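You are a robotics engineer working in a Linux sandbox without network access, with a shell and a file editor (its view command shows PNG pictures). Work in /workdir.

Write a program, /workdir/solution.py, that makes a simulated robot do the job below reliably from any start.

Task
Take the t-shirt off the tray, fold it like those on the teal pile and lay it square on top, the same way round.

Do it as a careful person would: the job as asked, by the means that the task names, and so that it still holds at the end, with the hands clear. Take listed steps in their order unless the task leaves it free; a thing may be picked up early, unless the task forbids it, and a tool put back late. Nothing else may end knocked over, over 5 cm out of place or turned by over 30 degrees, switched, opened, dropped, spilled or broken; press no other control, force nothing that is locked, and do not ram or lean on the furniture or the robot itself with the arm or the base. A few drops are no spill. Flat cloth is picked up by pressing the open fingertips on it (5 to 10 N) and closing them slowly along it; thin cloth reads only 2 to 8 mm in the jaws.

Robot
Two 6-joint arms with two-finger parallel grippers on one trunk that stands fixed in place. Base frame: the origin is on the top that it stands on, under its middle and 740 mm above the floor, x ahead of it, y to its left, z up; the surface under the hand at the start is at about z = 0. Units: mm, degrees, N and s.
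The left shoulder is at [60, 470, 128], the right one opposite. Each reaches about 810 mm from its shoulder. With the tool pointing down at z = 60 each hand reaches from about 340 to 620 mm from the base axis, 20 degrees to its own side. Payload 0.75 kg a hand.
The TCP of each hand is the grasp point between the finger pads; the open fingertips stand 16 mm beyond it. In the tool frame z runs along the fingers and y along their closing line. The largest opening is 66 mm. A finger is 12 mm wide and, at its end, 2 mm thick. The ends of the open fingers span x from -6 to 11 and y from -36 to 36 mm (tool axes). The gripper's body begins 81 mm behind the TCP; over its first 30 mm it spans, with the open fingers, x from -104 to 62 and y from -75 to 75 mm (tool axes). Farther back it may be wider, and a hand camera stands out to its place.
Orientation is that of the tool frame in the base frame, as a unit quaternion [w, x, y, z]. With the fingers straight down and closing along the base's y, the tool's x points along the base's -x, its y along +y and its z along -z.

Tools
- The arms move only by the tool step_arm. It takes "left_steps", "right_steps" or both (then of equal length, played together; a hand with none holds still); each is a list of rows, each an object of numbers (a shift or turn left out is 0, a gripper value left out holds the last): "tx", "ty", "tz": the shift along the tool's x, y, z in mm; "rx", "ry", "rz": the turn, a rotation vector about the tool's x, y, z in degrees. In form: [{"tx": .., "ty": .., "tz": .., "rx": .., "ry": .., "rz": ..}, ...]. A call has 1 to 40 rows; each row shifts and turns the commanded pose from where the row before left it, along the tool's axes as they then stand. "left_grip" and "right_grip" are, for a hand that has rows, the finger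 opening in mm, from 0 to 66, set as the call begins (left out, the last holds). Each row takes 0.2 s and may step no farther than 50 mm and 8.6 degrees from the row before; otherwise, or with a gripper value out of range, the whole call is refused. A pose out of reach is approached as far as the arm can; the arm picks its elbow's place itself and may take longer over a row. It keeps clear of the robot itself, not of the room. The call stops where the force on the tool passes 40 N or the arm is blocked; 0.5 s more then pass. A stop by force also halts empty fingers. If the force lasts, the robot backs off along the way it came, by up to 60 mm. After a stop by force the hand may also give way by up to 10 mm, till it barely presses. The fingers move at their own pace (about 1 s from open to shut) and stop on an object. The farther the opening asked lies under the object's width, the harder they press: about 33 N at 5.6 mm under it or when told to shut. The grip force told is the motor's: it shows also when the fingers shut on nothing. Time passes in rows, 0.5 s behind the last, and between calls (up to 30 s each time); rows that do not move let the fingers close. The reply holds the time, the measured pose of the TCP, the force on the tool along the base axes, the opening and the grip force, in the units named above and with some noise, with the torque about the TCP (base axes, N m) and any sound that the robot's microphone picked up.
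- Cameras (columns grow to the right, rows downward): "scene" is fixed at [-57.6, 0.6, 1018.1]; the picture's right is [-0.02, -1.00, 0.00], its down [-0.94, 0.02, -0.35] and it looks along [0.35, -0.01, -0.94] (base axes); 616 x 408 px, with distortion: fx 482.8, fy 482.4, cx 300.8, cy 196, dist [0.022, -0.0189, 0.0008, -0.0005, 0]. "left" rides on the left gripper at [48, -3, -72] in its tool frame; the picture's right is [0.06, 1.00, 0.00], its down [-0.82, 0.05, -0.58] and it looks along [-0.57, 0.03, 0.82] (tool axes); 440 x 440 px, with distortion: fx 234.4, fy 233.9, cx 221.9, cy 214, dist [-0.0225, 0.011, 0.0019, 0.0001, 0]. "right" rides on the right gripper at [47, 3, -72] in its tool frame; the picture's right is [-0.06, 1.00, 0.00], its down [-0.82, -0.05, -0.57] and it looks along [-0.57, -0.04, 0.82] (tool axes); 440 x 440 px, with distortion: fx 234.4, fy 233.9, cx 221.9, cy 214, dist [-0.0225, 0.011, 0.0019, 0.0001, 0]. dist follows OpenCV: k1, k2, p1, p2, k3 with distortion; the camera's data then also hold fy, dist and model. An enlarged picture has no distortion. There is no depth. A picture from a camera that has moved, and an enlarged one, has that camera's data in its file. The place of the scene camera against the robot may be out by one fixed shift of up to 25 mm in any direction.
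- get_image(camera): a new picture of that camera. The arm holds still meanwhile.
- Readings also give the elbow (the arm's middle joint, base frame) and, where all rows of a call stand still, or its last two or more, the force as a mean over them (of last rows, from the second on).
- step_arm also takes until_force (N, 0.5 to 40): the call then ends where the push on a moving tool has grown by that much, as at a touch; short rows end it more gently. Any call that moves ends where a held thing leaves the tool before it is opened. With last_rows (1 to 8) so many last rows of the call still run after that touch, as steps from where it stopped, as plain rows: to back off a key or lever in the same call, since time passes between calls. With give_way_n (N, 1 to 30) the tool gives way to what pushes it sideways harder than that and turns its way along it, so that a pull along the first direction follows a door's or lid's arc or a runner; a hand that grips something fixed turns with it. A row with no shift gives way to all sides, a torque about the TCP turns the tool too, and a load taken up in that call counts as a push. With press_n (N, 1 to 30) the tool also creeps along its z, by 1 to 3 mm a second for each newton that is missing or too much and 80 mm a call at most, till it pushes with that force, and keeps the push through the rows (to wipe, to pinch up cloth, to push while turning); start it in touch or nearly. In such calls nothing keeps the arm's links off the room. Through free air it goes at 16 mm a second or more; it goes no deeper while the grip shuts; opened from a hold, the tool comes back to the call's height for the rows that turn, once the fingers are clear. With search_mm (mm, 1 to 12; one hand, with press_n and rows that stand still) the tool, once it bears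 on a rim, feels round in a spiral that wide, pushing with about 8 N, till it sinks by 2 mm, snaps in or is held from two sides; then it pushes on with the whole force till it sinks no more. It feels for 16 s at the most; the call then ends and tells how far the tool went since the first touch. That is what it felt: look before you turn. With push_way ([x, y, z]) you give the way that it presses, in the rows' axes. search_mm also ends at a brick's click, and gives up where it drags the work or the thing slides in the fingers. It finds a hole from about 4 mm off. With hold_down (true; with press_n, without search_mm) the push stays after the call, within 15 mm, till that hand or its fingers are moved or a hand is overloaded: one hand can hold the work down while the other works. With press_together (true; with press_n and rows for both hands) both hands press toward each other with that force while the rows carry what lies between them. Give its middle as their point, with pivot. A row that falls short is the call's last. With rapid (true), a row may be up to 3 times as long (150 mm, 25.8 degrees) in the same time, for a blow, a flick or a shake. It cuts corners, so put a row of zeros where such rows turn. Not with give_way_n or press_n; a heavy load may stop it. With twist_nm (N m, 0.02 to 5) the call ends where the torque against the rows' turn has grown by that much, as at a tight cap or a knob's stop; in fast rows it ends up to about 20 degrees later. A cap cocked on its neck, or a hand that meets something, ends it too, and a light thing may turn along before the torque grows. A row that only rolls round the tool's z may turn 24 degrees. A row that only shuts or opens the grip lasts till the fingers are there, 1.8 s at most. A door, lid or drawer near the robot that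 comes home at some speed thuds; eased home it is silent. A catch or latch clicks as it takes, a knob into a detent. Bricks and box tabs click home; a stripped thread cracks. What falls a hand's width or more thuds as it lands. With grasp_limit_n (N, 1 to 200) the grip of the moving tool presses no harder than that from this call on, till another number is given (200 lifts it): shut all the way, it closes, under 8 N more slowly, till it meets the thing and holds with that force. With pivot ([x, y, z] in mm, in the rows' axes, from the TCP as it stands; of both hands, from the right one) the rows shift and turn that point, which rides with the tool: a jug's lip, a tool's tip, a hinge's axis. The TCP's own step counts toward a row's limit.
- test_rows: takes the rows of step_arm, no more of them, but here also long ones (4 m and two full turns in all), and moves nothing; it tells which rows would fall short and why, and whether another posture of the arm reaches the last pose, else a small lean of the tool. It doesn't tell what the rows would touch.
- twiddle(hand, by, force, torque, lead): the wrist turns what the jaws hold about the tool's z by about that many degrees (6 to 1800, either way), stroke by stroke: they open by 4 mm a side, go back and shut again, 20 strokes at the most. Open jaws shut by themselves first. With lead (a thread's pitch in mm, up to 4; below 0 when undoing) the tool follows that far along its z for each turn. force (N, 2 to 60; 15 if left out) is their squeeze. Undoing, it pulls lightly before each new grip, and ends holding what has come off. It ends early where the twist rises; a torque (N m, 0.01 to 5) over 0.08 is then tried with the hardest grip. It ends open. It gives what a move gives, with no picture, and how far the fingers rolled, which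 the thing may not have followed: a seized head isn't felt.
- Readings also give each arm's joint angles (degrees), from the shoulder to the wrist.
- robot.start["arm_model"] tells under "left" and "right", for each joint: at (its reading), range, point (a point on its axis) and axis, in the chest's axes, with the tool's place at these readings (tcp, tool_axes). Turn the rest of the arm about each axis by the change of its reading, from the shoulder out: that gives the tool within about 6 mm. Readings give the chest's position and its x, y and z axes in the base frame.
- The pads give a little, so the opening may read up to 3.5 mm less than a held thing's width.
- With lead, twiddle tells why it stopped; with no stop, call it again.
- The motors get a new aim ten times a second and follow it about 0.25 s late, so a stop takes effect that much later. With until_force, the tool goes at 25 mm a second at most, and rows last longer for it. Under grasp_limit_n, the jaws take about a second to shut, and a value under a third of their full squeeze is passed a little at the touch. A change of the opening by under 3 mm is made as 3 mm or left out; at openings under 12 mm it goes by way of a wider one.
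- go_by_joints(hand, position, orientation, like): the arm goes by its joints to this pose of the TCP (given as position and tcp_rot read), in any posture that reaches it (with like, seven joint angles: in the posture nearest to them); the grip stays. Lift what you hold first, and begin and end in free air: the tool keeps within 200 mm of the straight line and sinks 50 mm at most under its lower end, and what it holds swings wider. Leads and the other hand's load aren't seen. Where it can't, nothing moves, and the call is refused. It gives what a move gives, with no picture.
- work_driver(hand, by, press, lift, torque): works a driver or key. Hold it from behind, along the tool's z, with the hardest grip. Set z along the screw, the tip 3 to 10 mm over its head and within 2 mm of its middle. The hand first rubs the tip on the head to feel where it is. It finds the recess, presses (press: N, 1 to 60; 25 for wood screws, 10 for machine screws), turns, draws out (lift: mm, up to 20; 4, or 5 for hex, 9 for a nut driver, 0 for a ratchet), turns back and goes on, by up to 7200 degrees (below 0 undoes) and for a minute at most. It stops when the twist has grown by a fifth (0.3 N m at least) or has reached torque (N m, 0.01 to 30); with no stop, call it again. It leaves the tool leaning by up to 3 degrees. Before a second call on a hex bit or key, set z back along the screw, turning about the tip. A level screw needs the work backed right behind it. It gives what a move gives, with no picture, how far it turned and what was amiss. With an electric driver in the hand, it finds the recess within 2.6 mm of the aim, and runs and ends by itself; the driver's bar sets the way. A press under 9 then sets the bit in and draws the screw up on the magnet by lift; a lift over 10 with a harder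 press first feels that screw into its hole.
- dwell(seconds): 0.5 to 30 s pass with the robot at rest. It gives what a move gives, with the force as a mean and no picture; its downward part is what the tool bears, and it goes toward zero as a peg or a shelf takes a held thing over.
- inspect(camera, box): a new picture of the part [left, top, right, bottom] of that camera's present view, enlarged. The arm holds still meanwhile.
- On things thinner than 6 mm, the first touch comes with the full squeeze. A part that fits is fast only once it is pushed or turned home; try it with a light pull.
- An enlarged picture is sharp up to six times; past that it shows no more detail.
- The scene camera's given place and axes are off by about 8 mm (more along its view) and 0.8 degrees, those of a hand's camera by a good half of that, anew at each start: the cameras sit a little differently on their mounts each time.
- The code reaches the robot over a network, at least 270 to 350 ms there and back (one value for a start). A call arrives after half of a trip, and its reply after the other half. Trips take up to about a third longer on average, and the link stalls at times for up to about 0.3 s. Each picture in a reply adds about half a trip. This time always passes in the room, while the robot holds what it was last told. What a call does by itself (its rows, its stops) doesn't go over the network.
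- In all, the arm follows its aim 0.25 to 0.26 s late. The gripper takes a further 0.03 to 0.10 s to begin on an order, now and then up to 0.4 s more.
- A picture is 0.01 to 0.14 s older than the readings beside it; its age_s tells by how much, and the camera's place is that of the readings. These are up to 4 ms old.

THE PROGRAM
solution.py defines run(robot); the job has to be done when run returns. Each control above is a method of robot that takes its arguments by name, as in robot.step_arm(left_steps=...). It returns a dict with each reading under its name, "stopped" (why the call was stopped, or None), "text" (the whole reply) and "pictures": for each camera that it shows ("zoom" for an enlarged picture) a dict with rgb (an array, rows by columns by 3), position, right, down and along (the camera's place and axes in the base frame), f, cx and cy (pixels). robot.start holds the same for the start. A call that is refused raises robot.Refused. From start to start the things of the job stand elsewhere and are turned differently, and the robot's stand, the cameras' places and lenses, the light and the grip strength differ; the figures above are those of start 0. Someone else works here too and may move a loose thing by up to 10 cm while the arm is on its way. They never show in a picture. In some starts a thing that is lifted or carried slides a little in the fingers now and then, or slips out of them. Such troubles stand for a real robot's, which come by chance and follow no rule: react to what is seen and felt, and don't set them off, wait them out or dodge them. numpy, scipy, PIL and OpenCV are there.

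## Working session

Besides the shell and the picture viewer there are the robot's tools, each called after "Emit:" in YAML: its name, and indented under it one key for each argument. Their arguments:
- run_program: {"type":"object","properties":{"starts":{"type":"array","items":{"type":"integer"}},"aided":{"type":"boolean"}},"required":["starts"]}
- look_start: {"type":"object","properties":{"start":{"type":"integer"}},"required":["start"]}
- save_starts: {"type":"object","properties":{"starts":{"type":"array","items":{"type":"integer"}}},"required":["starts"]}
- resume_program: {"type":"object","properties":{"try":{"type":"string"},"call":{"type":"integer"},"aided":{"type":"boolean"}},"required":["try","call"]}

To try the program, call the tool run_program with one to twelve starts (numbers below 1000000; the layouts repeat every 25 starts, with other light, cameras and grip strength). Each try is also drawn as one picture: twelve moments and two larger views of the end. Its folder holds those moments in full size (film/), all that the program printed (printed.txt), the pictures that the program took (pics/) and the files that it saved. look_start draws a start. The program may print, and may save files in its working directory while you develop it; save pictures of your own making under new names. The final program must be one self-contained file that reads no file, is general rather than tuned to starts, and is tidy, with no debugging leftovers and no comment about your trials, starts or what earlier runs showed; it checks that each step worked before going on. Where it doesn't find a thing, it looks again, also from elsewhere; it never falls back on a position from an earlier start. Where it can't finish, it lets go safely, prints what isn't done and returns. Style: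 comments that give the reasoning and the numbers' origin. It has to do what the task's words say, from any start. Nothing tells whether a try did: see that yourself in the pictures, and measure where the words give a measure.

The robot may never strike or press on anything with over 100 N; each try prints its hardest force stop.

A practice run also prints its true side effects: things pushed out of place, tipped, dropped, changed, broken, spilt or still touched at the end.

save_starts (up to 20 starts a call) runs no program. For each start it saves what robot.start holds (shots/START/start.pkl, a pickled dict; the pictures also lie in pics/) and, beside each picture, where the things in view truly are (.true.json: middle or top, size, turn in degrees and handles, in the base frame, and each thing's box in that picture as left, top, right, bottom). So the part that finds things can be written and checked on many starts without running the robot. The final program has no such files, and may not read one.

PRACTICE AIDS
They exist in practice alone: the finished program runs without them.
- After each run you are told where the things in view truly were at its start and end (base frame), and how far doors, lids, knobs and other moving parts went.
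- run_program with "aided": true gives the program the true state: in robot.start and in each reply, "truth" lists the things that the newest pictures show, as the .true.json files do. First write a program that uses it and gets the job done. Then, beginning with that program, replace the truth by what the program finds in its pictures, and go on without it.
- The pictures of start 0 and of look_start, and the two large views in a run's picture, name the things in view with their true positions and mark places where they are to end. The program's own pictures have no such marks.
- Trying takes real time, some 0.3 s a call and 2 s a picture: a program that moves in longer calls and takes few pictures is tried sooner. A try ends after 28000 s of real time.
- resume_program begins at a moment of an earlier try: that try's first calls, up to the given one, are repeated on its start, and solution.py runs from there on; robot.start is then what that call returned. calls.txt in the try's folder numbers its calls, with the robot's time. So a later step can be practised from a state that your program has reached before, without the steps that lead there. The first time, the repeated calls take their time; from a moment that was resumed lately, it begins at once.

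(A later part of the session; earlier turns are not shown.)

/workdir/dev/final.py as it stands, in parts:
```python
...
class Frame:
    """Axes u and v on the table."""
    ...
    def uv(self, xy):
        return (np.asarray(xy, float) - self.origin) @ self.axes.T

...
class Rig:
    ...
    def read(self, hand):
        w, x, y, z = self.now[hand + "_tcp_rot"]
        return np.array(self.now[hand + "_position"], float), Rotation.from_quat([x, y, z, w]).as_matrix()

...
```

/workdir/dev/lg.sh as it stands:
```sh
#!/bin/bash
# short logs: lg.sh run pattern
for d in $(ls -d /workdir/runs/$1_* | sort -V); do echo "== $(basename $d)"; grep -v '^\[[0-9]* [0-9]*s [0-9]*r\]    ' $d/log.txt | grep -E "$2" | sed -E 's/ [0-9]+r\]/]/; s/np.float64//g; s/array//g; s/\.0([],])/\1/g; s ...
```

```bash
cd /workdir; dev/lg.sh 041 'TROUBLE|strip|packet|judge|GOOD|Error|laid| held |calib|pile print|footprint' | cut -c1-210
```

```text
== 041_start1
[26 46s] calibration [1.1 0.2 0.4 1.2 0.5 0.6 2. 0.9 0.6 1. 1.1 0.6] [-6.8 5. 3.6] [ 0.4 -0.1 -0.1 0.8 -0.1 -0. -2.8 1. 0. 0. -0.1 0.1 0.2 -1.3 0. ]
[34 60s] footprint [311.5 583. ] 0.0 [229. 214.]
[86 207s] laid [561.3 -48.5] -179.1 [469.2 474.5 482.7] 347 228 4
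[126 296s] strip [[-104, 105], [-104, 106], [-102, 108], [-94, 102], [-82, 95]] [209. 210.3 209.3 196.1 176.9]
[135 326s] packet [433.4 -53.8] 2.9 [233.9 221.2] fill 0.8
[143 340s] footprint [312.3 583.7] -0.7 [229.3 215.5]
[150 362s] footprint [303.5 200. ] 0.0 [231. 208.]
[150 362s] pile print (([-93.8, -0.9]), (-1.9), (56.8))
[159 389s] held [-5. 6.8] 2.0
[163 398s] footprint [303.4 204.1] -5.1 [240.8 226.3]
[163 398s] judge neck [-117.2 21.1] slant -4.5 spacing 53.9 [-1.5 13.5 2.5 -3.5]
[163 398s] TROUBLE fold_and_stack the shirt is not square on the pile (out by 13 mm, turned by -4 degrees)
[188 466s] footprint [304. 581.5] -1.7 [226.9 214.1]
[202 513s] TROUBLE spread_out stopped in row 27 (right hand): the held thing left the tool; the commanded pose is now the measured one
[239 619s] laid [557.4 -55.2] 180.0 [479.5 477.5 477.4] 346 223 3
[243 630s] TROUBLE fold_sleeve there is nothing in the fingers
[283 721s] strip [[-100, 105], [-102, 107], [-99, 109], [-96, 100], [-84, 96]] [205. 209. 208. 196. 180.]
[292 752s] packet [421.9 -63.2] -1.9 [249.9 226.3] fill 0.8
[300 766s] footprint [303.2 580.9] -2.4 [226.5 214.8]
[308 790s] footprint [305. 197.9] 4.6 [234.9 208.3]
[308 790s] pile print (([-92.1, -0.2]), (-3.0), (56.8))
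[316 816s] held [-33.7 7.7] 2.0
[320 829s] held [-27.8 -5.6] 4.0
[324 843s] held [-22.4 -0.4] 2.5
[328 852s] footprint [308.2 194. ] 3.7 [265.2 238.2]
[328 852s] judge neck [-134.1 2.5] slant 1.2 spacing 57.3 [11.9 8.1 6.7 14.9]
[328 852s] TROUBLE fold_and_stack the shirt is not square on the pile (out by 15 mm, turned by 1 degrees)
 found = footprint(self.lookout("left", (400, 480, 300)[self.attempt % 3]), top, beyond)
 if j.now['clock']>900: raise RuntimeError('late')
RuntimeError: late
== 041_start25
[26 46s] calibration [1.4 0.5 0.6 0.5 0.6 0.4 0.8 0.7 0.8 1.2 0.6 0.3] [ -3.4 7. -16.8] [ 0.2 0.4 -0.3 -1.4 -0.1 -0.1 3.7 -1.6 -0. -0.6 -0.3 -0.5 3.3 -0.7 -0. ]
[34 60s] footprint [319.7 579.3] -1.5 [242.3 213.2]
[120 280s] TROUBLE spread_out there is nothing in the fingers
[137 319s] TROUBLE spread_out there is nothing in the fingers
[217 508s] laid [543.6 31.3] -170.9 [448.4 471.6 494.7] 315 204 8
[254 602s] laid [560.4 -13.5] -175.5 [483.5 484.4 490. ] 348 212 8
[291 696s] laid [559.3 -41.8] -179.0 [481.9 480.5 482.9] 346 224 9
[347 813s] TROUBLE fold_corner there is nothing in the fingers
[353 828s] TROUBLE fold_corner there is nothing in the fingers
[367 856s] strip [[-108, 103], [-106, 105], [-100, 104], [-91, 96], [-80, 87]] [210.9 210.1 204.2 187.1 167. ]
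[375 889s] packet [432.2 -41.7] 4.8 [240.7 213.1] fill 0.9
 found = footprint(self.lookout("left", (400, 480, 300)[self.attempt % 3]), top, beyond)
 if j.now['clock']>900: raise RuntimeError('late')
RuntimeError: late
== 041_start60
[26 49s] calibration [1.1 0.4 0.6 0.4 1.1 0.4 0.5 0.8 0.4 0.1 0.5 0.5] [ 8.9 3. -11.5] [ 0.4 -0.4 0.3 0.2 -0. -0.1 -1.8 -0.3 0. 0.2 -0. -0.1 -1.1 0.7 0. ]
[34 63s] footprint [319.8 577.4] -1.4 [232.2 215. ]
[85 208s] laid [559. -44.7] -178.2 [470.6 479.4 482.9] 341 219 8
[123 302s] strip [[-92, 103], [-97, 102], [-97, 98], [-92, 90], [-80, 85]] [195.1 198.6 194.6 182.2 165.8]
[132 333s] packet [428.1 -54.9] -0.7 [236.5 202.3] fill 0.9
[140 347s] footprint [320.5 578.5] 0.0 [235. 211.]
[147 370s] footprint [318. 180.4] 1.2 [229.5 206.2]
[147 370s] pile print (([-90.4, -4.8]), (-0.0), (57.0))
[156 398s] held [ -8.7 -10.3] 2.0
[160 412s] held [-5.6 -0.2] -0.7
[164 422s] footprint [325.1 181.2] 0.7 [253.4 208.6]
[164 422s] judge neck [-117.3 5.9] slant 1.6 spacing 56.1 [ 9.4 -2.3 -2. -4.5]
[164 422s] GOOD
[177 459s] footprint [321.9 571.8] 1.4 [256.1 215.5]
== 041_start66
[26 48s] calibration [1.1 0.5 0.4 1.1 0.5 0.4 2.1 0.2 0.6 0.8 1.5] [ -2.4 -1.7 -21.1] [-0.6 0.3 0.7 0.4 -0. -0. -0.1 -0.4 -0. -2.1 -0.2 -0.1 6.5 -1.6 -0. ]
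[34 62s] footprint [318.8 584.2] -0.7 [230.2 212.5]
[85 214s] laid [557.9 -44.4] -178.6 [481.9 484.2 486.4] 342 228 1
[122 302s] strip [[-97, 108], [-99, 109], [-101, 111], [-97, 106], [-91, 94]] [205.3 208.4 211.2 203.2 185.1]
[131 333s] packet [426.6 -51.7] 1.5 [241.9 214.5] fill 0.9
[139 348s] footprint [319.5 584. ] 0.0 [231. 212.]
[143 364s] TROUBLE fetch_pile stopped in row 30 (left hand): the force on the tool passed its limit at 40 N (the readings are from after the stop); the commanded pose is 
[153 384s] footprint [316.8 227.3] -2.0 [228.7 203.2]
[160 402s] footprint [315.5 194. ] 0.0 [229. 206.]
[160 402s] pile print (([-92.3, -4.1]), (-0.4), (57.5))
[168 428s] held [-10.2 11. ] 2.0
[172 442s] held [-3.5 10.8] 4.9
[176 456s] held [-2.5 -1. ] 7.7
[180 465s] footprint [318.1 180. ] 2.0 [255.2 233.9]
[180 465s] judge neck [-115.9 4.1] slant 1.7 spacing 56.4 [ 6.5 -0.5 4.5 24.5]
[180 465s] TROUBLE fold_and_stack the shirt is not square on the pile (out by 24 mm, turned by 2 degrees)
[204 530s] footprint [316.2 574.6] -1.1 [224.3 212.5]
[229 608s] laid [536.8 -30. ] -179.0 [450.6 453. 460.4] 335 221 7
[249 673s] laid [555.2 -34.7] -177.0 [479. 485.6 486.8] 337 225 8
[292 767s] strip [[-101, 106], [-106, 105], [-103, 109], [-94, 101], [-85, 89]] [207. 210.8 211.9 194.4 174.9]
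[301 798s] packet [424.1 -42.9] 3.7 [244.7 214.9] fill 0.9
[309 813s] footprint [316.5 573.3] -1.7 [225.8 213.3]
[316 836s] footprint [312.8 208.2] 0.8 [228.4 206.5]
[316 836s] pile print (([-92.8, -3.2]), (-0.9), (57.3))
[324 861s] held [-12.7 5. ] 2.0
[328 870s] footprint [314.7 210.3] 0.5 [246.2 212.6]
[328 870s] judge neck [-123.5 4.8] slant 1.7 spacing 57.2 [-0.1 1.2 -0.6 -3.3]
[328 870s] GOOD
 found = footprint(self.lookout("left", (400, 480, 300)[self.attempt % 3]), top, beyond)
 if j.now['clock']>900: raise RuntimeError('late')
RuntimeError: late
== 041_start74
[26 46s] calibration [1.3 0.7 0.6 0.2 0.3 1.1 0.8 0.5 0.6 1. ] [ 6.2 -2.3 -3.1] [ 0.3 -0.3 -0.6 0.4 0.2 -0.6 -2.3 -0.3 0.1 0.7 -0. -0.1 -2.5 0.4 -0. ]
[34 60s] footprint [319.8 570.6] -1.1 [225.3 208.3]
[118 266s] laid [554.9 -54.8] 179.8 [469.5 470.9 471.5] 345 222 5
[198 430s] strip [[-95, 106], [-94, 104], [-96, 102], [-91, 92], [-83, 84]] [201. 198.1 198.1 183. 167. ]
[199 435s] TROUBLE halve an arm fell short of its way
[210 456s] strip [[-95, 106], [-94, 104], [-96, 102], [-91, 92], [-83, 84]] [201. 198.1 198.1 183. 167. ]
[227 507s] packet [429.6 -56.3] 0.4 [239.4 206. ] fill 0.9
[235 520s] footprint [321. 571.] 0.0 [228. 206.]
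[250 559s] footprint [316.5 184.8] 5.0 [220.2 203.1]
[250 559s] TROUBLE fetch_pile the print does not show
[260 574s] footprint [321.1 224.6] 2.5 [242.1 161.7]
[260 574s] TROUBLE fetch_pile the pile does not stand free and in full view
[270 592s] footprint [305. 190.5] 0.0 [210. 207.]
[285 625s] footprint [316.5 183.2] 5.3 [221.1 203.1]
[285 625s] pile print (([-85.3, -14.3]), 0, 0.0)
[301 666s] TROUBLE fold_and_stack the print does not show
[341 763s] footprint [312. 554.5] 0.0 [224. 207.]
[375 860s] laid [509.3 -82.7] 171.9 [431.2 434.7 436.9] 295 194 19
 if j.now['clock']>900: raise RuntimeError('late')
RuntimeError: late
== 041_start82
[26 46s] calibration [1.3 0.5 0.4 0.9 0.8 0.6 1.3 1. 1.2 0.8 0.4] [-3.2 -1.8 -4.1] [ 0.2 -0. -0.2 -0.2 0. -0.3 1.5 0.2 -0. -1. -0.3 -0.1 3.7 -0.1 -0. ]
[34 59s] footprint [320.5 581. ] 0.0 [243. 210.]
[117 262s] laid [562.8 -36. ] -177.8 [483.1 488.3 485.5] 349 228 6
[177 385s] strip [[-90, 105], [-96, 99], [-98, 98], [-90, 94], [-82, 87]] [194.5 194.7 195.5 183.8 168.3]
[186 411s] packet [433.2 -47.5] -0.4 [234.7 196.4] fill 0.9
[194 424s] footprint [319.3 580.6] -0.9 [243.6 212.1]
[198 441s] TROUBLE fetch_pile stopped in row 31 (left hand): the force on the tool passed its limit at 40 N (the readings are from after the stop); the commanded pose is 
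[208 458s] footprint [316.3 225.6] 0.6 [231.9 218.9]
[223 490s] footprint [315.2 189.6] 2.3 [233.1 213.9]
[223 490s] pile print (([-92.3, -7. ]), (-1.8), (57.6))
[231 520s] held [ 9.7 -0.9] 2.0
[243 544s] footprint [321.4 188.4] 4.0 [252. 228.7]
[243 544s] judge neck [-108.4 11.5] slant -0.1 spacing 58.5 [ 5.3 8.2 -3.7 10. ]
[243 544s] GOOD
[256 578s] footprint [333.5 571.3] -1.6 [253.6 214.3]
== 041_start83
[26 46s] calibration [0.7 0.9 0.2 0.4 0.8 1. 1.5 0.4 0.2 0.8 0.5 0.6] [ 8.2 -5.4 -10.2] [ 0.2 -0.4 -0. 0.9 -0. -0.5 -2.7 0.3 0. -0.5 -0.2 0.2 1.1 -0.4 0. ]
[34 59s] footprint [318. 581.] 0.0 [230. 216.]
[84 200s] laid [558.3 -41. ] -178.4 [478.8 482.7 487.2] 342 218 3
[124 297s] strip [[-93, 99], [-98, 99], [-98, 101], [-90, 100], [-76, 88]] [192.1 197.5 199. 190.1 164. ]
[133 328s] packet [432. -47.5] 1.2 [234.6 207.5] fill 0.9
[141 342s] footprint [317.9 580.2] -0.7 [230.1 216.5]
[148 363s] footprint [309. 192.] 0.0 [232. 208.]
[148 363s] pile print (([-94.3, -1.8]), (-1.7), (57.2))
[157 390s] held [ 2.1 -11.4] 2.0
[161 404s] held [-0.8 -3.2] -1.0
[165 413s] footprint [313.6 188.1] 1.0 [245.1 239.8]
[165 413s] judge neck [-113.3 4.4] slant -0.2 spacing 55.7 [ 2. 7.5 -3. 17.5]
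[165 413s] TROUBLE fold_and_stack the shirt is not square on the pile (out by 18 mm, turned by -0 degrees)
[189 476s] footprint [307.2 574.2] -1.5 [227. 215.]
[274 743s] laid [556.1 -55.8] -179.8 [482.7 482.1 482.5] 340 216 1
[316 834s] strip [[-88, 110], [-93, 107], [-94, 101], [-84, 94], [-67, 88]] [198. 200. 195. 178. 155.]
[325 865s] packet [428.2 -62.4] -0.5 [232.6 205. ] fill 0.9
[333 879s] footprint [306.3 572.5] -2.3 [224.5 215.5]
 if j.now['clock']>900: raise RuntimeError('late')
RuntimeError: late
== 041_start87
[26 46s] calibration [0.9 0.4 0.9 1. 0.9 0.4 0.8 0.7 0.2 0.3 0.6 0.7] [ 3. -6.1 -16.5] [ 0.2 -0.3 0.1 0.4 -0.1 -0. -1.9 1. 0. 0.4 0.1 -0.1 -0.7 0.1 0. ]
[34 59s] footprint [309.5 583. ] 0.0 [229. 212.]
[84 206s] laid [557.1 -54.4] -179.7 [463.4 476.2 481. ] 342 219 1
[121 290s] strip [[-96, 102], [-98, 102], [-101, 102], [-93, 96], [-80, 90]] [198. 200.1 203. 189. 170. ]
[130 322s] packet [427.5 -58. ] 0.0 [235. 208.] fill 0.9
[138 335s] footprint [309.5 583. ] 0.0 [227. 212.]
[145 357s] footprint [307.2 180.9] -0.8 [229.8 208. ]
[145 357s] pile print (([-91.4, -1.3]), (-1.3), (57.1))
[153 386s] held [-1.1 -7.2] 2.0
[157 395s] footprint [312.5 176.5] 0.0 [253. 227.]
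[157 395s] judge neck [-113.8 9.3] slant -0.3 spacing 56.7 [ 7.8 1. -1.3 11.2]
[157 395s] GOOD
[170 429s] footprint [309.3 588.8] 1.3 [254.3 219.2]
== 041_start160
[26 45s] calibration [0.4 0.3 0.4 0.5 0.3 0.3 0.5 0.5 0.3 0.5 0.5 0.4] [ 6.1 -11. -7.9] [-0.2 -0.3 -0.4 0.2 -0.1 -0. -1.2 0. 0. 0.2 0. 0. -0.4 1.6 0. ]
[34 58s] footprint [315.3 581.1] -1.1 [234.2 215.3]
[202 546s] laid [533.4 -30. ] -173.7 [446.6 456.6 461. ] 330 222 7
[239 641s] laid [555.3 -52.7] 180.0 [481.3 476.3 481.3] 351 224 1
[306 778s] strip [[-95, 103], [-99, 101], [-103, 99], [-99, 92], [-86, 87]] [198. 200. 202. 191. 173.]
[316 807s] packet [426.7 -58.2] -3.0 [237.2 211.3] fill 0.9
[324 821s] footprint [316.5 581.5] 0.0 [237. 213.]
[331 843s] footprint [320.5 188.5] 2.4 [234.8 204.4]
[331 843s] pile print (([-93.3, -6.1]), (-1.2), (57.3))
[340 870s] held [0.4 5.2] 2.0
[344 879s] footprint [325.1 187.3] 2.5 [245.9 210. ]
[344 879s] judge neck [-111.5 3.6] slant 1.5 spacing 55.2 [ 2.6 -4.1 -3.5 -1. ]
[344 879s] GOOD
 found = footprint(self.lookout("left", (400, 480, 300)[self.attempt % 3]), top, beyond)
 if j.now['clock']>900: raise RuntimeError('late')
RuntimeError: late
== 041_start163
[26 47s] calibration [0.3 0.4 0.5 0.4 0.5 0.2 1.5 0.5 0.5 1. 1.1 0.9] [ -1.6 -8.2 -19.3] [-0.6 0.5 -0. -0.2 -0.1 -0.2 1.1 -0.1 -0. -0. -0.4 -0.4 1.6 -1.3 0. ]
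[34 61s] footprint [319. 582.] 0.0 [232. 210.]
[92 229s] laid [560.9 -55.5] -179.7 [483.4 480.9 476.6] 341 222 1
[131 319s] strip [[-93, 105], [-94, 106], [-95, 106], [-89, 102], [-81, 94]] [198. 200.1 201.1 191. 174.1]
[139 349s] packet [441. -65.] 0.0 [244. 208.] fill 0.8
[147 364s] footprint [318.9 580.8] -0.4 [231.2 210.7]
[154 386s] footprint [327.3 174.2] 1.5 [236.2 211.2]
[154 386s] pile print (([-92.2, -3.1]), (0.3), (57.5))
[162 413s] held [ 7.2 -6.3] 2.0
[166 422s] footprint [330.5 179.7] 3.8 [246.1 215.6]
[166 422s] judge neck [-106.7 -1.5] slant 3.8 spacing 53.8 [ 3.6 3.5 -3.9 -2. ]
[166 422s] GOOD
[179 458s] footprint [325.9 580.8] 2.7 [242.7 226.4]
== 041_start168
[26 48s] calibration [0.3 0.7 0.5 0.5 0.6 0.2 0.6 0.8 0.7 0.3 0.2 0.4] [ 8.1 -5.5 -14.8] [ 0.5 -0.1 -1.2 0.3 -0.1 -0.1 -0.5 0.3 0. 0.5 -0.1 -0.2 -0.3 -1.2 0. ]
[34 62s] footprint [314.5 587.5] 0.0 [229. 215.]
[85 212s] laid [559.5 -54.6] 179.7 [474.2 472.5 472.7] 343 223 1
[122 298s] strip [[-98, 105], [-102, 103], [-103, 107], [-98, 100], [-83, 93]] [203. 205. 210.1 198.1 176. ]
[131 325s] packet [430.2 -58.4] -2.2 [237.6 210.9] fill 0.9
[139 339s] footprint [314.5 588. ] 0.0 [229. 216.]
[146 362s] footprint [324.9 184.5] 4.9 [233.8 210.2]
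[146 362s] pile print (([-88.8, -3.4]), (0.2), (57.4))
[154 387s] held [ -6.7 -19.3] 2.0
[158 401s] held [-5.3 -3.9] -3.0
[162 410s] footprint [332.7 188.7] 6.3 [253.3 216.2]
[162 410s] judge neck [-117.7 -1.5] slant 2.4 spacing 57.0 [10. 2.9 -2.1 -1.5]
[162 410s] GOOD
[176 448s] footprint [304.5 601.3] 9.5 [254. 229.8]
== 041_start171
[26 48s] calibration [1. 0.6 0.7 0.6 1.1 0.3 0.9 0.2 0.4 1.2 1.6 0.6] [ -1.3 0.1 -15.8] [ 0.2 -0.1 0.2 -0. -0.1 -0. 1.4 1.9 -0. -0.4 -0.1 -0.4 3.5 0.2 0. ]
[34 62s] footprint [309.5 585.5] 0.0 [231. 211.]
[83 204s] laid [553.3 -44. ] -178.6 [479.1 482.3 473.7] 340 215 3
[130 308s] strip [[-101, 113], [-107, 106], [-99, 101], [-86, 88], [-72, 91]] [213.5 213.2 200.1 174.1 162.9]
[138 338s] packet [421.5 -52. ] 0.0 [237. 220.] fill 0.8
[146 353s] footprint [308.9 585.8] -0.3 [229.1 212.7]
[150 369s] TROUBLE fetch_pile stopped in row 27 (left hand): the force on the tool passed its limit at 40 N (the readings are from after the stop); the commanded pose is 
[160 388s] footprint [323.6 297.7] 6.5 [231.1 212.6]
[167 406s] footprint [319.3 195.6] 2.8 [231.5 207.1]
[167 406s] pile print (([-89.7, -4.7]), (-0.3), (56.8))
[175 432s] held [-5.6 25. ] 2.0
[179 447s] held [ -1.9 -11.6] 8.5
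[183 461s] held [-3.8 9.9] 5.5
[187 470s] footprint [331.6 177.7] 6.2 [246.6 240.3]
[187 470s] judge neck [-115.9 8.7] slant -0.4 spacing 56.3 [ 6.8 -0.6 -5.4 36. ]
[187 470s] TROUBLE fold_and_stack the shirt is not square on the pile (out by 36 mm, turned by -0 degrees)
[211 535s] footprint [295.3 575.3] 5.5 [234.5 212.8]
[244 631s] laid [530.6 -31.5] 178.6 [442.9 447.9 449.6] 320 165 3
[276 738s] laid [556.6 -49.2] -179.5 [468.4 472.7 469. ] 338 218 9
[315 833s] strip [[-104, 106], [-110, 106], [-105, 107], [-97, 100], [-84, 88]] [210.1 216. 212. 197.1 172. ]
[323 859s] packet [421.4 -54. ] -4.8 [236.4 229.6] fill 0.8
[331 874s] footprint [295.5 576.7] 5.8 [234.2 212.9]
[338 896s] footprint [315.4 206.4] 5.9 [236.8 206.3]
[338 896s] pile print (([-89.8, -3. ]), (-2.0), (57.1))
 if j.now['clock']>900: raise RuntimeError('late')
RuntimeError: late
```

```bash
cd /workdir; cat dev/crop.py; python3 dev/crop.py 041 '*placed' 400 130 520 0 370
```

```text
import sys,glob,cv2,numpy as np,os,pickle
# crop.py runs patterns height x0 x1 y0 y1
H=int(sys.argv[3]); x0,x1,y0,y1=map(int,sys.argv[4:8]); ims=[]
for r in sys.argv[1].split(','):
  for run in sorted(glob.glob(f'/workdir/runs/{r}*' if '_' not in r else f'/workdir/runs/{r}')):
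    for f in sorted(set(f for p in sys.argv[2].split(',') for f in glob.glob(f'{run}/dbg/{p}.png'))):
        d=pickle.load(open(f[:-3]+'pkl','rb')); im=cv2.imread(f)
        im=cv2.warpAffine(im,np.float32([[1,0,y1-d['y0']],[0,1,x1-d['x0']]]),(y1-y0,x1-x0))
        im=cv2.resize(im,(int(im.shape[1]*H/im.shape[0]),H),interpolation=cv2.INTER_AREA); im=cv2.convertScaleAbs(im,alpha=1.45)
        cv2.putText(im,f.split('start')[1].split('/')[0]+':'+os.path.basename(f)[:-4],(2,14),0,.5,(0,0,255),2); ims.append(im)
n=max(1,min(len(ims),1850//ims[0].shape[1])); ims+=[ims[0]*0]*(-len(ims)%n)
cv2.imwrite('/workdir/v.png',np.vstack([np.hstack(ims[i:i+n]) for i in range(0,len(ims),n)]))
```

View /workdir/v.png

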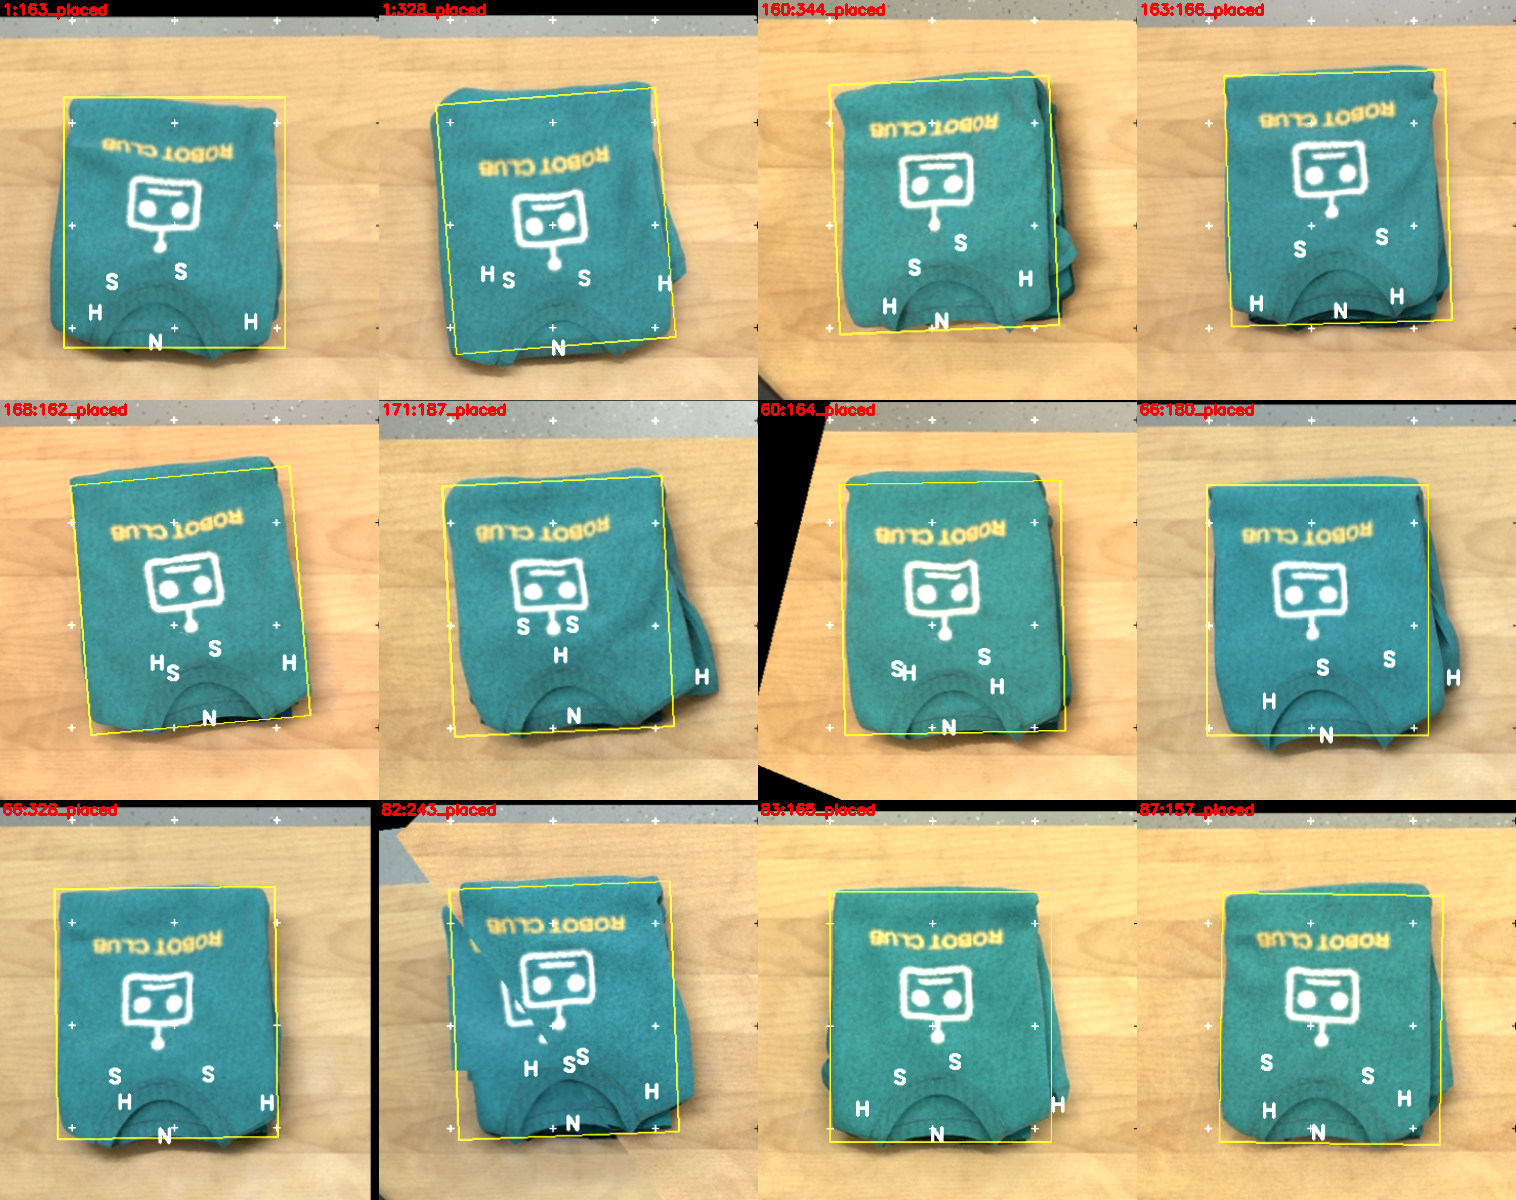

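```bash
cd /workdir; python3 dev/crop.py 041 '*packet' 330 260 600 -230 120; cat > dev/t19.py <<'E'
import sys,glob,re,ast,numpy as np
sys.path.insert(0,'/workdir/dev')
from final import *
import pickle
for run in sorted(sum([glob.glob(f'/workdir/runs/{r}_start*') for r in sys.argv[1].split(',')],[])):
    L=open(run+'/log.txt').read().split('\n')
    for i,l in enumerate(L):
        if ' TS ' in l:
            m=re.match(r'.*? TS (\[.*\]) (\[\(.*\])$',l)
            if not m: continue
            t=ast.literal_eval(m[1])[0]; P=ast.literal_eval(m[2]); c,yaw=max(P,key=lambda p:p[0][2]); f=Frame(c[:2],yaw-90)
            held=[x.split('held ')[1] for x in L[max(0,i-22):i] if ' held [' in x]
            j=[x for x in L[i-3:i] if 'judge' in x]
            H=sorted(f.uv(np.array(t['own_corners'])[:2,:2]).round().tolist(),key=lambda p:-p[1])
            print(run[-12:].ljust(12),'hemL',H[0],'hemR',H[1],'neck',f.uv(t['neck'][:2]).round(),'mid',f.uv(t['centre'][:2]).round(),held[-1:],j and j[0].split('spacing')[1])
E
python3 dev/t19.py 036,037,041
```

```text
036_start148 hemL [-54.0, 32.0] hemR [-84.0, -82.0] neck [-117.    5.] mid [16.  5.] ['[22.3  4.9] 5.4 [-110.1   -7.5] -3.0']  55.9 [-117.1 -102.4] [133.5 108.9]
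036_start149 hemL [-72.0, 47.0] hemR [-93.0, -98.0] neck [-106.   -5.] mid [15. -7.] ['[23.8  2.7] 4.2 [-108.9   -7. ] 4.0']  58.0 [-114.5 -118.5] [133.5 108.5]
036_start151 hemL [-66.0, 22.0] hemR [-79.0, -76.0] neck [-121.   -6.] mid [11. -5.] ['[12.8  1.3] 3.3 [-119.9   -6.4] 1.1']  57.1 [-119.5 -105.6] [133.8  99.8]
036_start152 hemL [-76.0, 46.0] hemR [-91.0, -75.0] neck [-128.   -8.] mid [ 3. -2.] ['[6.3 2.6] 1.5 [-126.6   -1. ] -1.9']  58.9 [-133.3 -113.4] [129.2 108.2]
036_start153 hemL [-88.0, 56.0] hemR [-87.0, -105.0] neck [-119.    0.] mid [10. -5.] ['[16.1 -0.7] 2.6 [-116.8   -6.8] 4.0']  56.9 [-119.9 -120.9] [133.3 111.7]
036_start155 hemL [-82.0, 37.0] hemR [-58.0, -114.0] neck [-111.  -15.] mid [18. -8.] ['[26.7 -2.2] 2.4 [-106.1   -7.8] 4.0']  56.1 [-119.  -127.5] [143.  102.5]
036_start156 hemL [-73.0, 46.0] hemR [-60.0, -81.0] neck [-98. -17.] mid [21. -4.] ['[26.   0.3] -1.8 [-106.9    4.4] 4.0']  57.0 [-118.6 -119. ] [136.  106.9]
036_start157 hemL [-82.0, 68.0] hemR [-79.0, -82.0] neck [-128.   -4.] mid [ 3. -6.] ['[ 2.4 -1.1] 1.2 [-130.6   -3.9] 1.3']  58.5 [-130.5 -119. ] [130.5 106. ]
036_start158 hemL [-89.0, 30.0] hemR [-85.0, -58.0] neck [-115.   -5.] mid [16. -9.] ['[29.9  0.5] 3.6 [-102.8   -7.8] -0.7']  55.6 [-115.4 -121. ] [135.3  98.6]
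037_start161 hemL [-89.0, 62.0] hemR [-84.0, -53.0] neck [-108.    2.] mid [13.  9.] ['[-2.9  5.8] 2.0']  59.9 [-5.4  3.1 -8.1 -5.4]
037_start162 hemL [-66.0, 34.0] hemR [-94.0, -83.0] neck [-103.    1.] mid [16. -1.] ['[-0.3  1.6] 2.0']  57.3 [ 8.  -1.5 -6.   0.5]
037_start163 hemL [-96.0, 17.0] hemR [-98.0, -94.0] neck [-123.    3.] mid [  3. -10.] ['[ 1.4 -1.8] 7.9']  56.8 [26.   2.8 -9.  15.9]
037_start164 hemL [-82.0, 93.0] hemR [-84.0, -23.0] neck [-121.    5.] mid [10.  5.] ['[-0.1 -1.9] -3.8']  53.8 [ 4.3  2.3  2.5 -2.5]
037_start165 hemL [-105.0, 64.0] hemR [-98.0, -68.0] neck [-106.   -6.] mid [11. -4.] ['[ 5.  -6.2] 2.0']  56.8 [ 9.3 -3.4 -5.6  8.9]
037_start166 hemL [-76.0, 96.0] hemR [-88.0, -77.0] neck [-120.    6.] mid [9. 4.] ['[-3.8  2.5] -0.6']  56.2 [3.7 6.6 1.3 3.2]
037_start167 hemL [-83.0, 60.0] hemR [-92.0, -49.0] neck [-104.    3.] mid [18. -1.] ['[ 8.8 -7.5] 2.0']  57.8 [10.8 -3.5 -7.8 -0.3]
037_start168 hemL [-88.0, 58.0] hemR [-110.0, -73.0] neck [-111.   -3.] mid [7. 3.] ['[-5.8  2. ] -0.5']  55.8 [ 4.1  0.4 -4.9  0.1]
037_start169 hemL [-66.0, 43.0] hemR [-73.0, -85.0] neck [-123.    8.] mid [ 6. -1.] ['[-12.6  -0.2] 2.0']  54.3 [ 0.8  0.6  0.4 13.7]
037_start170 hemL [-84.0, 43.0] hemR [-91.0, -85.0] neck [-120.   13.] mid [3. 1.] ['[-7.8  5.7] 2.0']  54.9 [ 4.5 -2.2 -6.4 -3.2]
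037_start171 hemL [-87.0, 78.0] hemR [-70.0, -111.0] neck [-124.   -2.] mid [12. -0.] ['[-11.3   1.3] 4.9']  57.1 [15.4  3.1  4.6  9. ]
037_start171 hemL [-87.0, 99.0] hemR [-72.0, -85.0] neck [-113.   -8.] mid [11.  7.] ['[-3.3 -5.8] 2.0']  55.9 [12.9  8.   0.5 -4.4]
s/041_start1 hemL [-90.0, 79.0] hemR [-99.0, -73.0] neck [-119.   20.] mid [5. 9.] ['[-5.   6.8] 2.0']  53.9 [-1.5 13.5  2.5 -3.5]
s/041_start1 hemL [-53.0, 71.0] hemR [-71.0, -101.0] neck [-129.    6.] mid [8. 7.] ['[-22.4  -0.4] 2.5']  57.3 [11.9  8.1  6.7 14.9]
041_start160 hemL [-97.0, 59.0] hemR [-77.0, -75.0] neck [-114.    9.] mid [12. -1.] ['[0.4 5.2] 2.0']  55.2 [ 2.6 -4.1 -3.5 -1. ]
041_start163 hemL [-96.0, 87.0] hemR [-96.0, -50.0] neck [-107.    6.] mid [12.  5.] ['[ 7.2 -6.3] 2.0']  53.8 [ 3.6  3.5 -3.9 -2. ]
041_start168 hemL [-60.0, 41.0] hemR [-75.0, -87.0] neck [-119.   -3.] mid [12.  1.] ['[-5.3 -3.9] -3.0']  57.0 [10.   2.9 -2.1 -1.5]
041_start171 hemL [-65.0, 7.0] hemR [-98.0, -129.0] neck [-125.   -1.] mid [ 4. -9.] ['[-3.8  9.9] 5.5']  56.3 [ 6.8 -0.6 -5.4 36. ]
/041_start60 hemL [-66.0, 45.0] hemR [-83.0, -41.0] neck [-121.    8.] mid [14.  5.] ['[-5.6 -0.2] -0.7']  56.1 [ 9.4 -2.3 -2.  -4.5]
/041_start66 hemL [-87.0, 54.0] hemR [-67.0, -127.0] neck [-121.   -2.] mid [11. -7.] ['[-2.5 -1. ] 7.7']  56.4 [ 6.5 -0.5  4.5 24.5]
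/041_start66 hemL [-85.0, 46.0] hemR [-89.0, -92.0] neck [-119.    8.] mid [7. 2.] ['[-12.7   5. ] 2.0']  57.2 [-0.1  1.2 -0.6 -3.3]
/041_start82 hemL [-55.0, 44.0] hemR [-81.0, -73.0] neck [-109.    5.] mid [14.  1.] ['[ 9.7 -0.9] 2.0']  58.5 [ 5.3  8.2 -3.7 10. ]
/041_start83 hemL [-88.0, 77.0] hemR [-84.0, -114.0] neck [-113.    4.] mid [12.  5.] ['[-0.8 -3.2] -1.0']  55.7 [ 2.   7.5 -3.  17.5]
/041_start87 hemL [-95.0, 58.0] hemR [-81.0, -73.0] neck [-115.   10.] mid [12.  2.] ['[-1.1 -7.2] 2.0']  56.7 [ 7.8  1.  -1.3 11.2]
```

View /workdir/v.png

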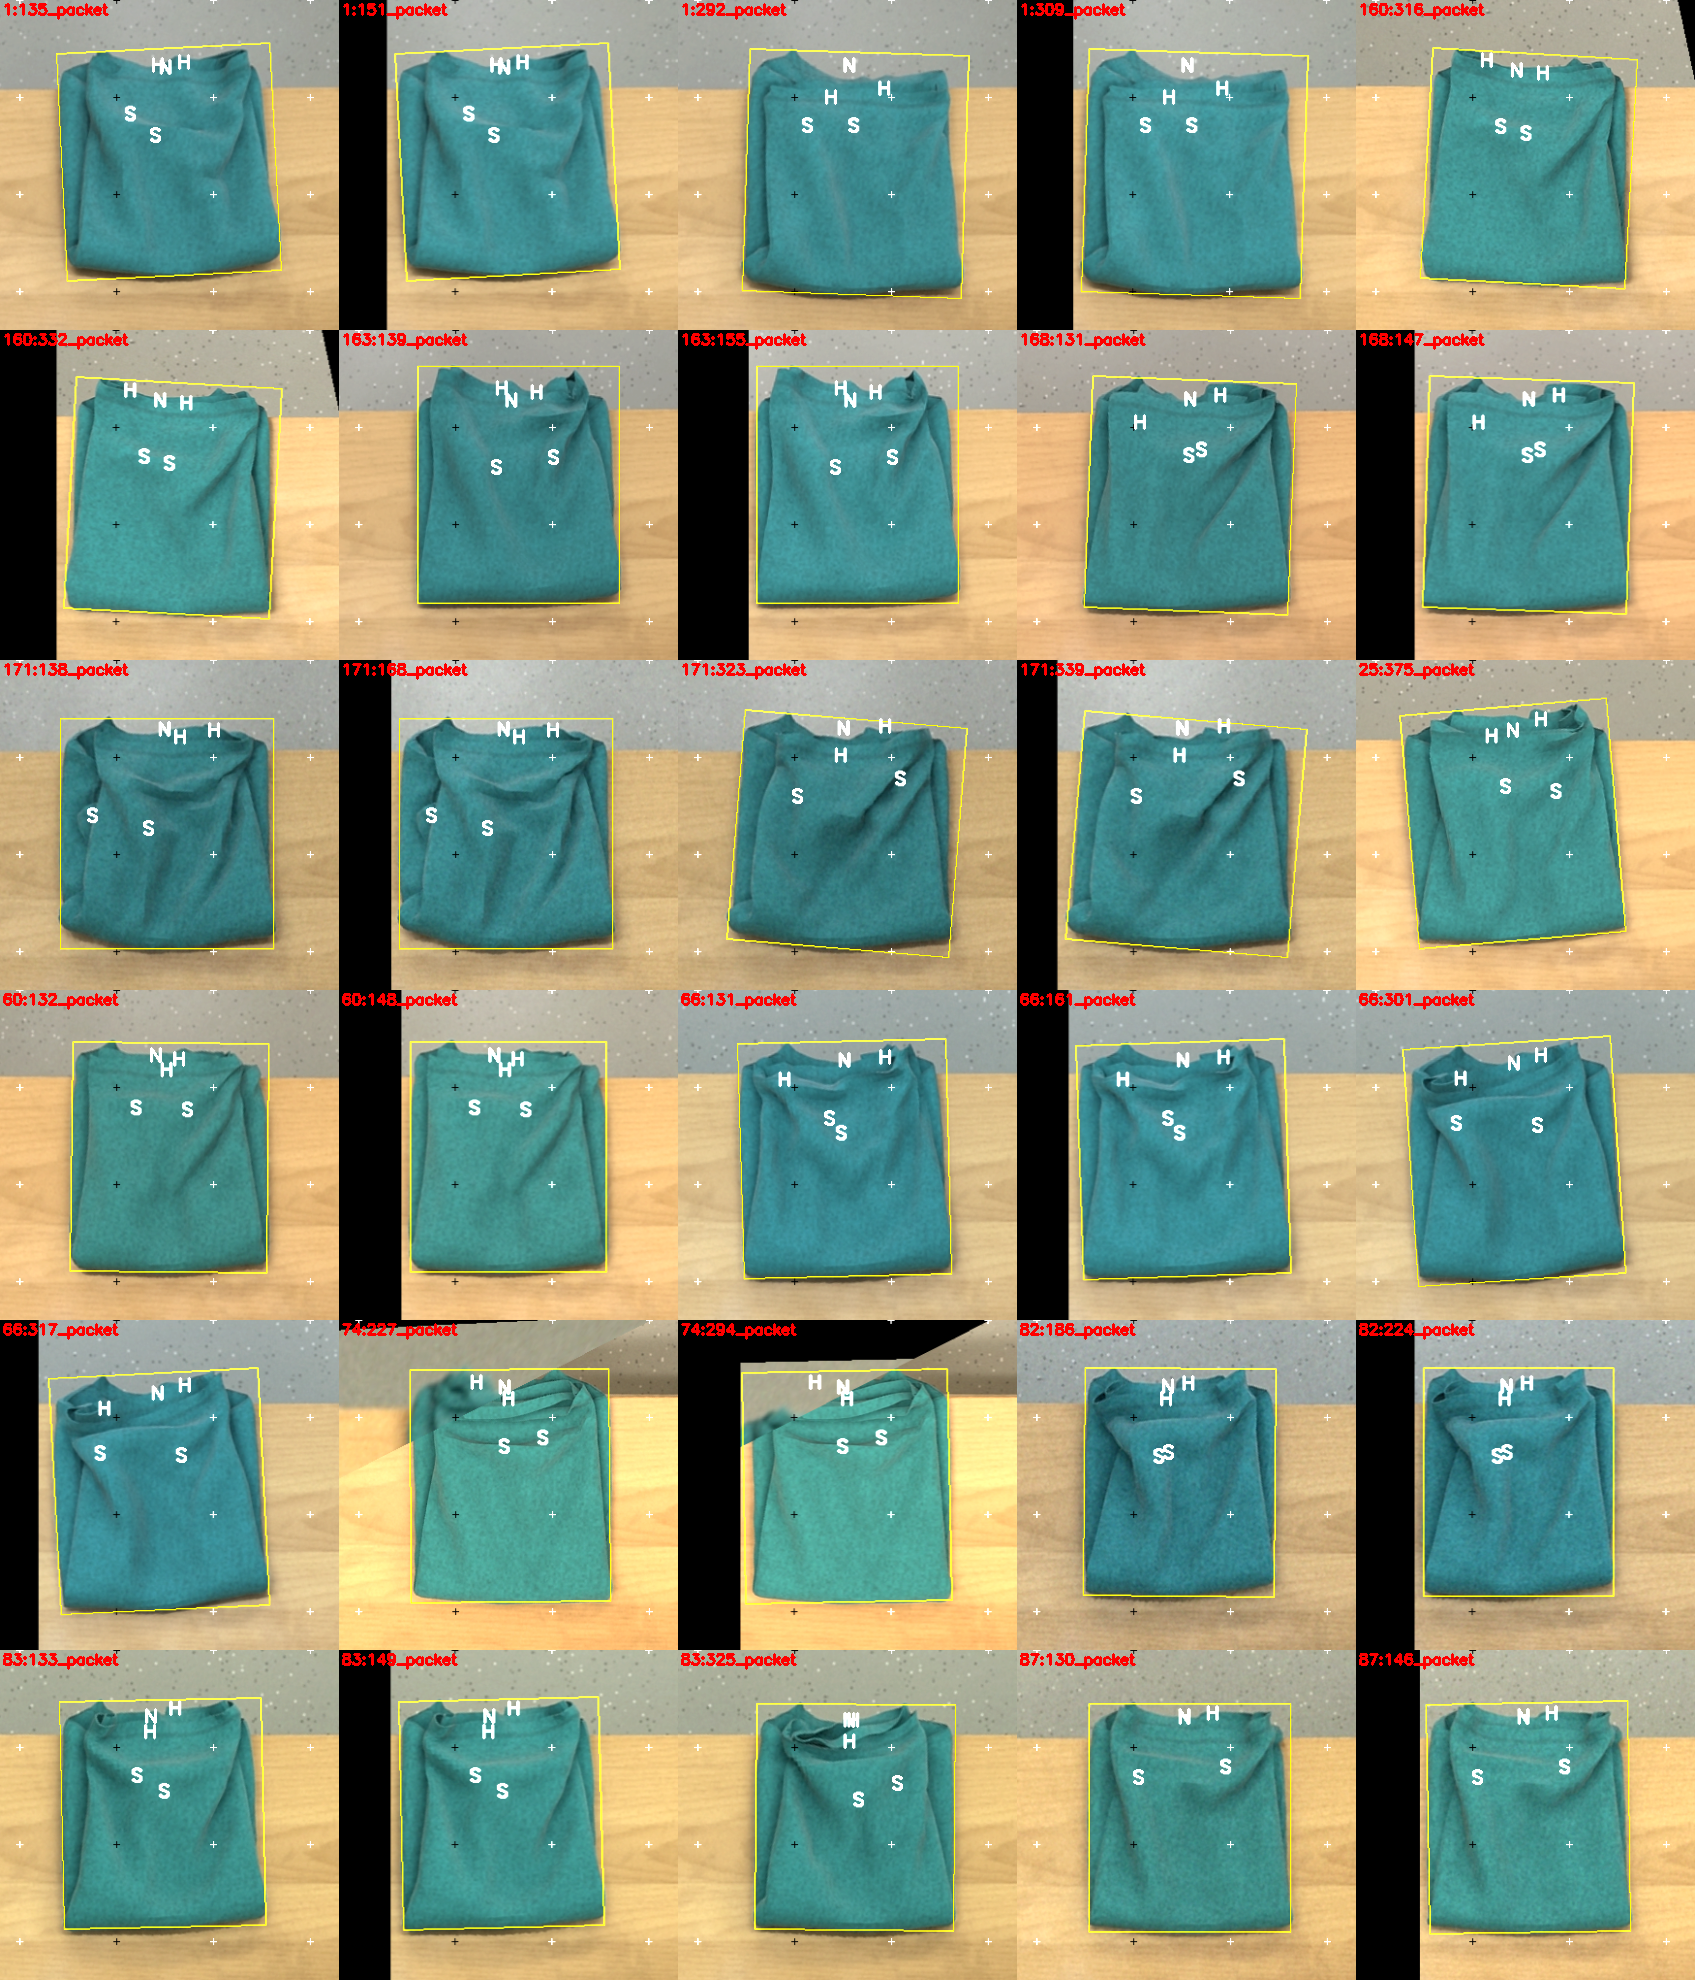

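```bash
cd /workdir; for s in 82 171 66; do echo == $s; grep -m1 -B4 'TROUBLE fetch_pile stopped' runs/041_start$s/log.txt | cut -c1-150; done; for s in 1 60 83 87 160 163 168; do echo == $s;  grep -m1 -B9 'pile print' runs/041_start$s/log.txt | grep ' l \[' | cut -c1-120 | head -4; done; echo; grep -c 'passed its limit' runs/03[67]_start*/log.txt | grep -v ':0'; ls runs/041_start74/dbg | grep png | tr '\n' ' '
```

```text
== 82
[195 430s 2070r]    l [324.6 732.9  16.6] F[1.8 0.8 3.9] g66.0/0
[196 432s 2072r]    l [324.6 732.3   8.7] F[1.  0.2 3.3] g66.0/0
[197 434s 2073r]    l [324.5 732.3   4.4] F[1.4 1.5 2.7] g66.0/0
[198 441s 2084r]    l [316.3 317.2   3.5] F[-0.2 -2.9 -0.4] g66.0/0 stops so far: 1, the hardest at 40 N stopped in row 31 (left hand): the force on t
[198 441s 2084r] TROUBLE fetch_pile stopped in row 31 (left hand): the force on the tool passed its limit at 40 N (the readings are from after the sto
== 171
[147 358s 2016r]    l [315.1 735.3  13.3] F[1.1 1.1 3.2] g65.7/0
[148 360s 2018r]    l [314.7 735.4   5.4] F[1.7 1.3 3.1] g65.7/0
[149 362s 2020r]    l [314.3 735.2   1.5] F[1.9 1.6 7.1] g65.5/0
[150 369s 2029r]    l [314.3 404.9   2.5] F[ 0.7 -0.5  0.6] g65.7/0 stops so far: 1, the hardest at 40 N stopped in row 27 (left hand): the force on t
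[150 369s 2029r] TROUBLE fetch_pile stopped in row 27 (left hand): the force on the tool passed its limit at 40 N (the readings are from after the sto
== 66
[140 353s 1960r]    l [316.6 736.9  14.9] F[0.1 1.1 2.9] g66.0/0
[141 355s 1963r]    l [316.6 736.9   7.1] F[1.  0.9 2.9] g66.0/0
[142 357s 1964r]    l [316.5 736.9   2.4] F[0.1 0.9 2.6] g66.0/0
[143 364s 1975r]    l [319.3 333.2   2.1] F[ 2.7 -1.7 -0.8] g66.0/0 stops so far: 1, the hardest at 40 N stopped in row 30 (left hand): the force on t
[143 364s 1975r] TROUBLE fetch_pile stopped in row 30 (left hand): the force on the tool passed its limit at 40 N (the readings are from after the sto
== 1
[144 345s 2052r]    l [315.5 736.9  16.2] F[0.9 0.  3.5] g66.0/0
[145 348s 2055r]    l [315.2 736.9   8.6] F[0.1 1.3 3.6] g66.0/0
[146 350s 2056r]    l [314.9 736.7   3.8] F[1.2 0.9 2.8] g66.0/0
[147 356s 2067r]    l [307.2 309.1   3.9] F[-4.5  4.2  3.6] g66.0/0
== 60
[141 353s 2009r]    l [318.6 730.7  17.9] F[1.5 0.7 3.4] g66.0/0
[142 356s 2011r]    l [319.2 731.6  10.2] F[3.1 1.5 4.4] g66.0/0
[143 358s 2013r]    l [318.9 731.1   6.2] F[1.3 2.  3.4] g66.0/0
[144 365s 2024r]    l [314.2 293.9   3.9] F[-5.6  3.9  0.2] g66.0/0
== 83
[142 347s 2186r]    l [320.1 732.3  15.9] F[1.7 1.7 2.1] g66.0/0
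[143 349s 2188r]    l [320.8 732.3   7.8] F[1.3 1.1 3.3] g66.0/0
[144 351s 2190r]    l [320.9 732.6   4.1] F[1.6 2.8 8.6] g66.0/0
[145 358s 2201r]    l [309.5 304.9   3.4] F[-5.1  3.7  0.1] g66.0/1
== 87
[139 340s 2005r]    l [306.3 738.   16.8] F[1.3 0.7 3.2] g66.0/0
[140 343s 2008r]    l [306.2 738.1   9.7] F[0.7 1.9 3.3] g66.0/0
[141 344s 2010r]    l [306.1 738.2   5.1] F[0.5 1.5 3.8] g66.0/0
[142 352s 2023r]    l [305.4 291.5   4.7] F[-5.2  4.2  2.2] g66.0/0
== 160
[325 826s 4227r]    l [312.6 733.9  15.9] F[1.7 2.2 3.5] g65.5/0
[326 829s 4229r]    l [312.6 733.6   7.6] F[0.8 0.7 2.7] g65.5/0
[327 831s 4229r]    l [312.8 733.6   3.7] F[1.5 1.5 4.3] g65.5/0
[328 838s 4236r]    l [311.5 299.3   3.5] F[-6.7  4.6  1.2] g65.5/0
== 163
[148 369s 2508r]    l [316.9 733.8  16.1] F[1.4 1.3 3.9] g65.7/0
[149 372s 2511r]    l [317.2 734.7   8.6] F[2.  1.  3.8] g65.7/0
[150 373s 2513r]    l [317.4 734.8   4. ] F[1.9 2.  4.8] g65.7/0
[151 381s 2525r]    l [318.9 289.9   3.6] F[-10.3  17.3  20.1] g66.0/0
== 168
[140 345s 2008r]    l [316.6 737.4  17.3] F[0.8 2.3 3. ] g66.0/0
[141 347s 2011r]    l [316.4 737.7  10. ] F[1.6 1.  3.2] g66.0/0
[142 349s 2013r]    l [316.1 737.1   5.9] F[1.4 1.9 4. ] g66.0/0
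[143 356s 2024r]    l [307.2 297.9   4.6] F[-6.3  4.3  2.7] g66.0/0

runs/036_start153/log.txt:2
runs/036_start157/log.txt:2
runs/037_start160/log.txt:20
runs/037_start167/log.txt:2
034_footprint.png 035_tray.png 045_tray.png 046_tray.png 061_state.png 066_line.png 082_diag.png 100_state.png 118_state.png 127_side.png 132_hold.png 144_side.png 149_hold.png 161_side.png 166_hold.png 178_side.png 184_hold.png 186_hold.png 198_side.png 210_side.png 227_packet.png 235_footprint.png 250_footprint.png 260_footprint.png 270_footprint.png 285_footprint.png 294_packet.png 301_held.png 312_clear.png 328_clear.png 341_footprint.png 343_state.png 349_line.png 355_diag.png 375_state.png 380_line.png 
```

```bash
cd /workdir; python3 dev/crop.py 041_start74 '2[5-9]?_footprint,*held,198_side,227_packet' 400 60 620 -250 420
```

```text
(no output)
```

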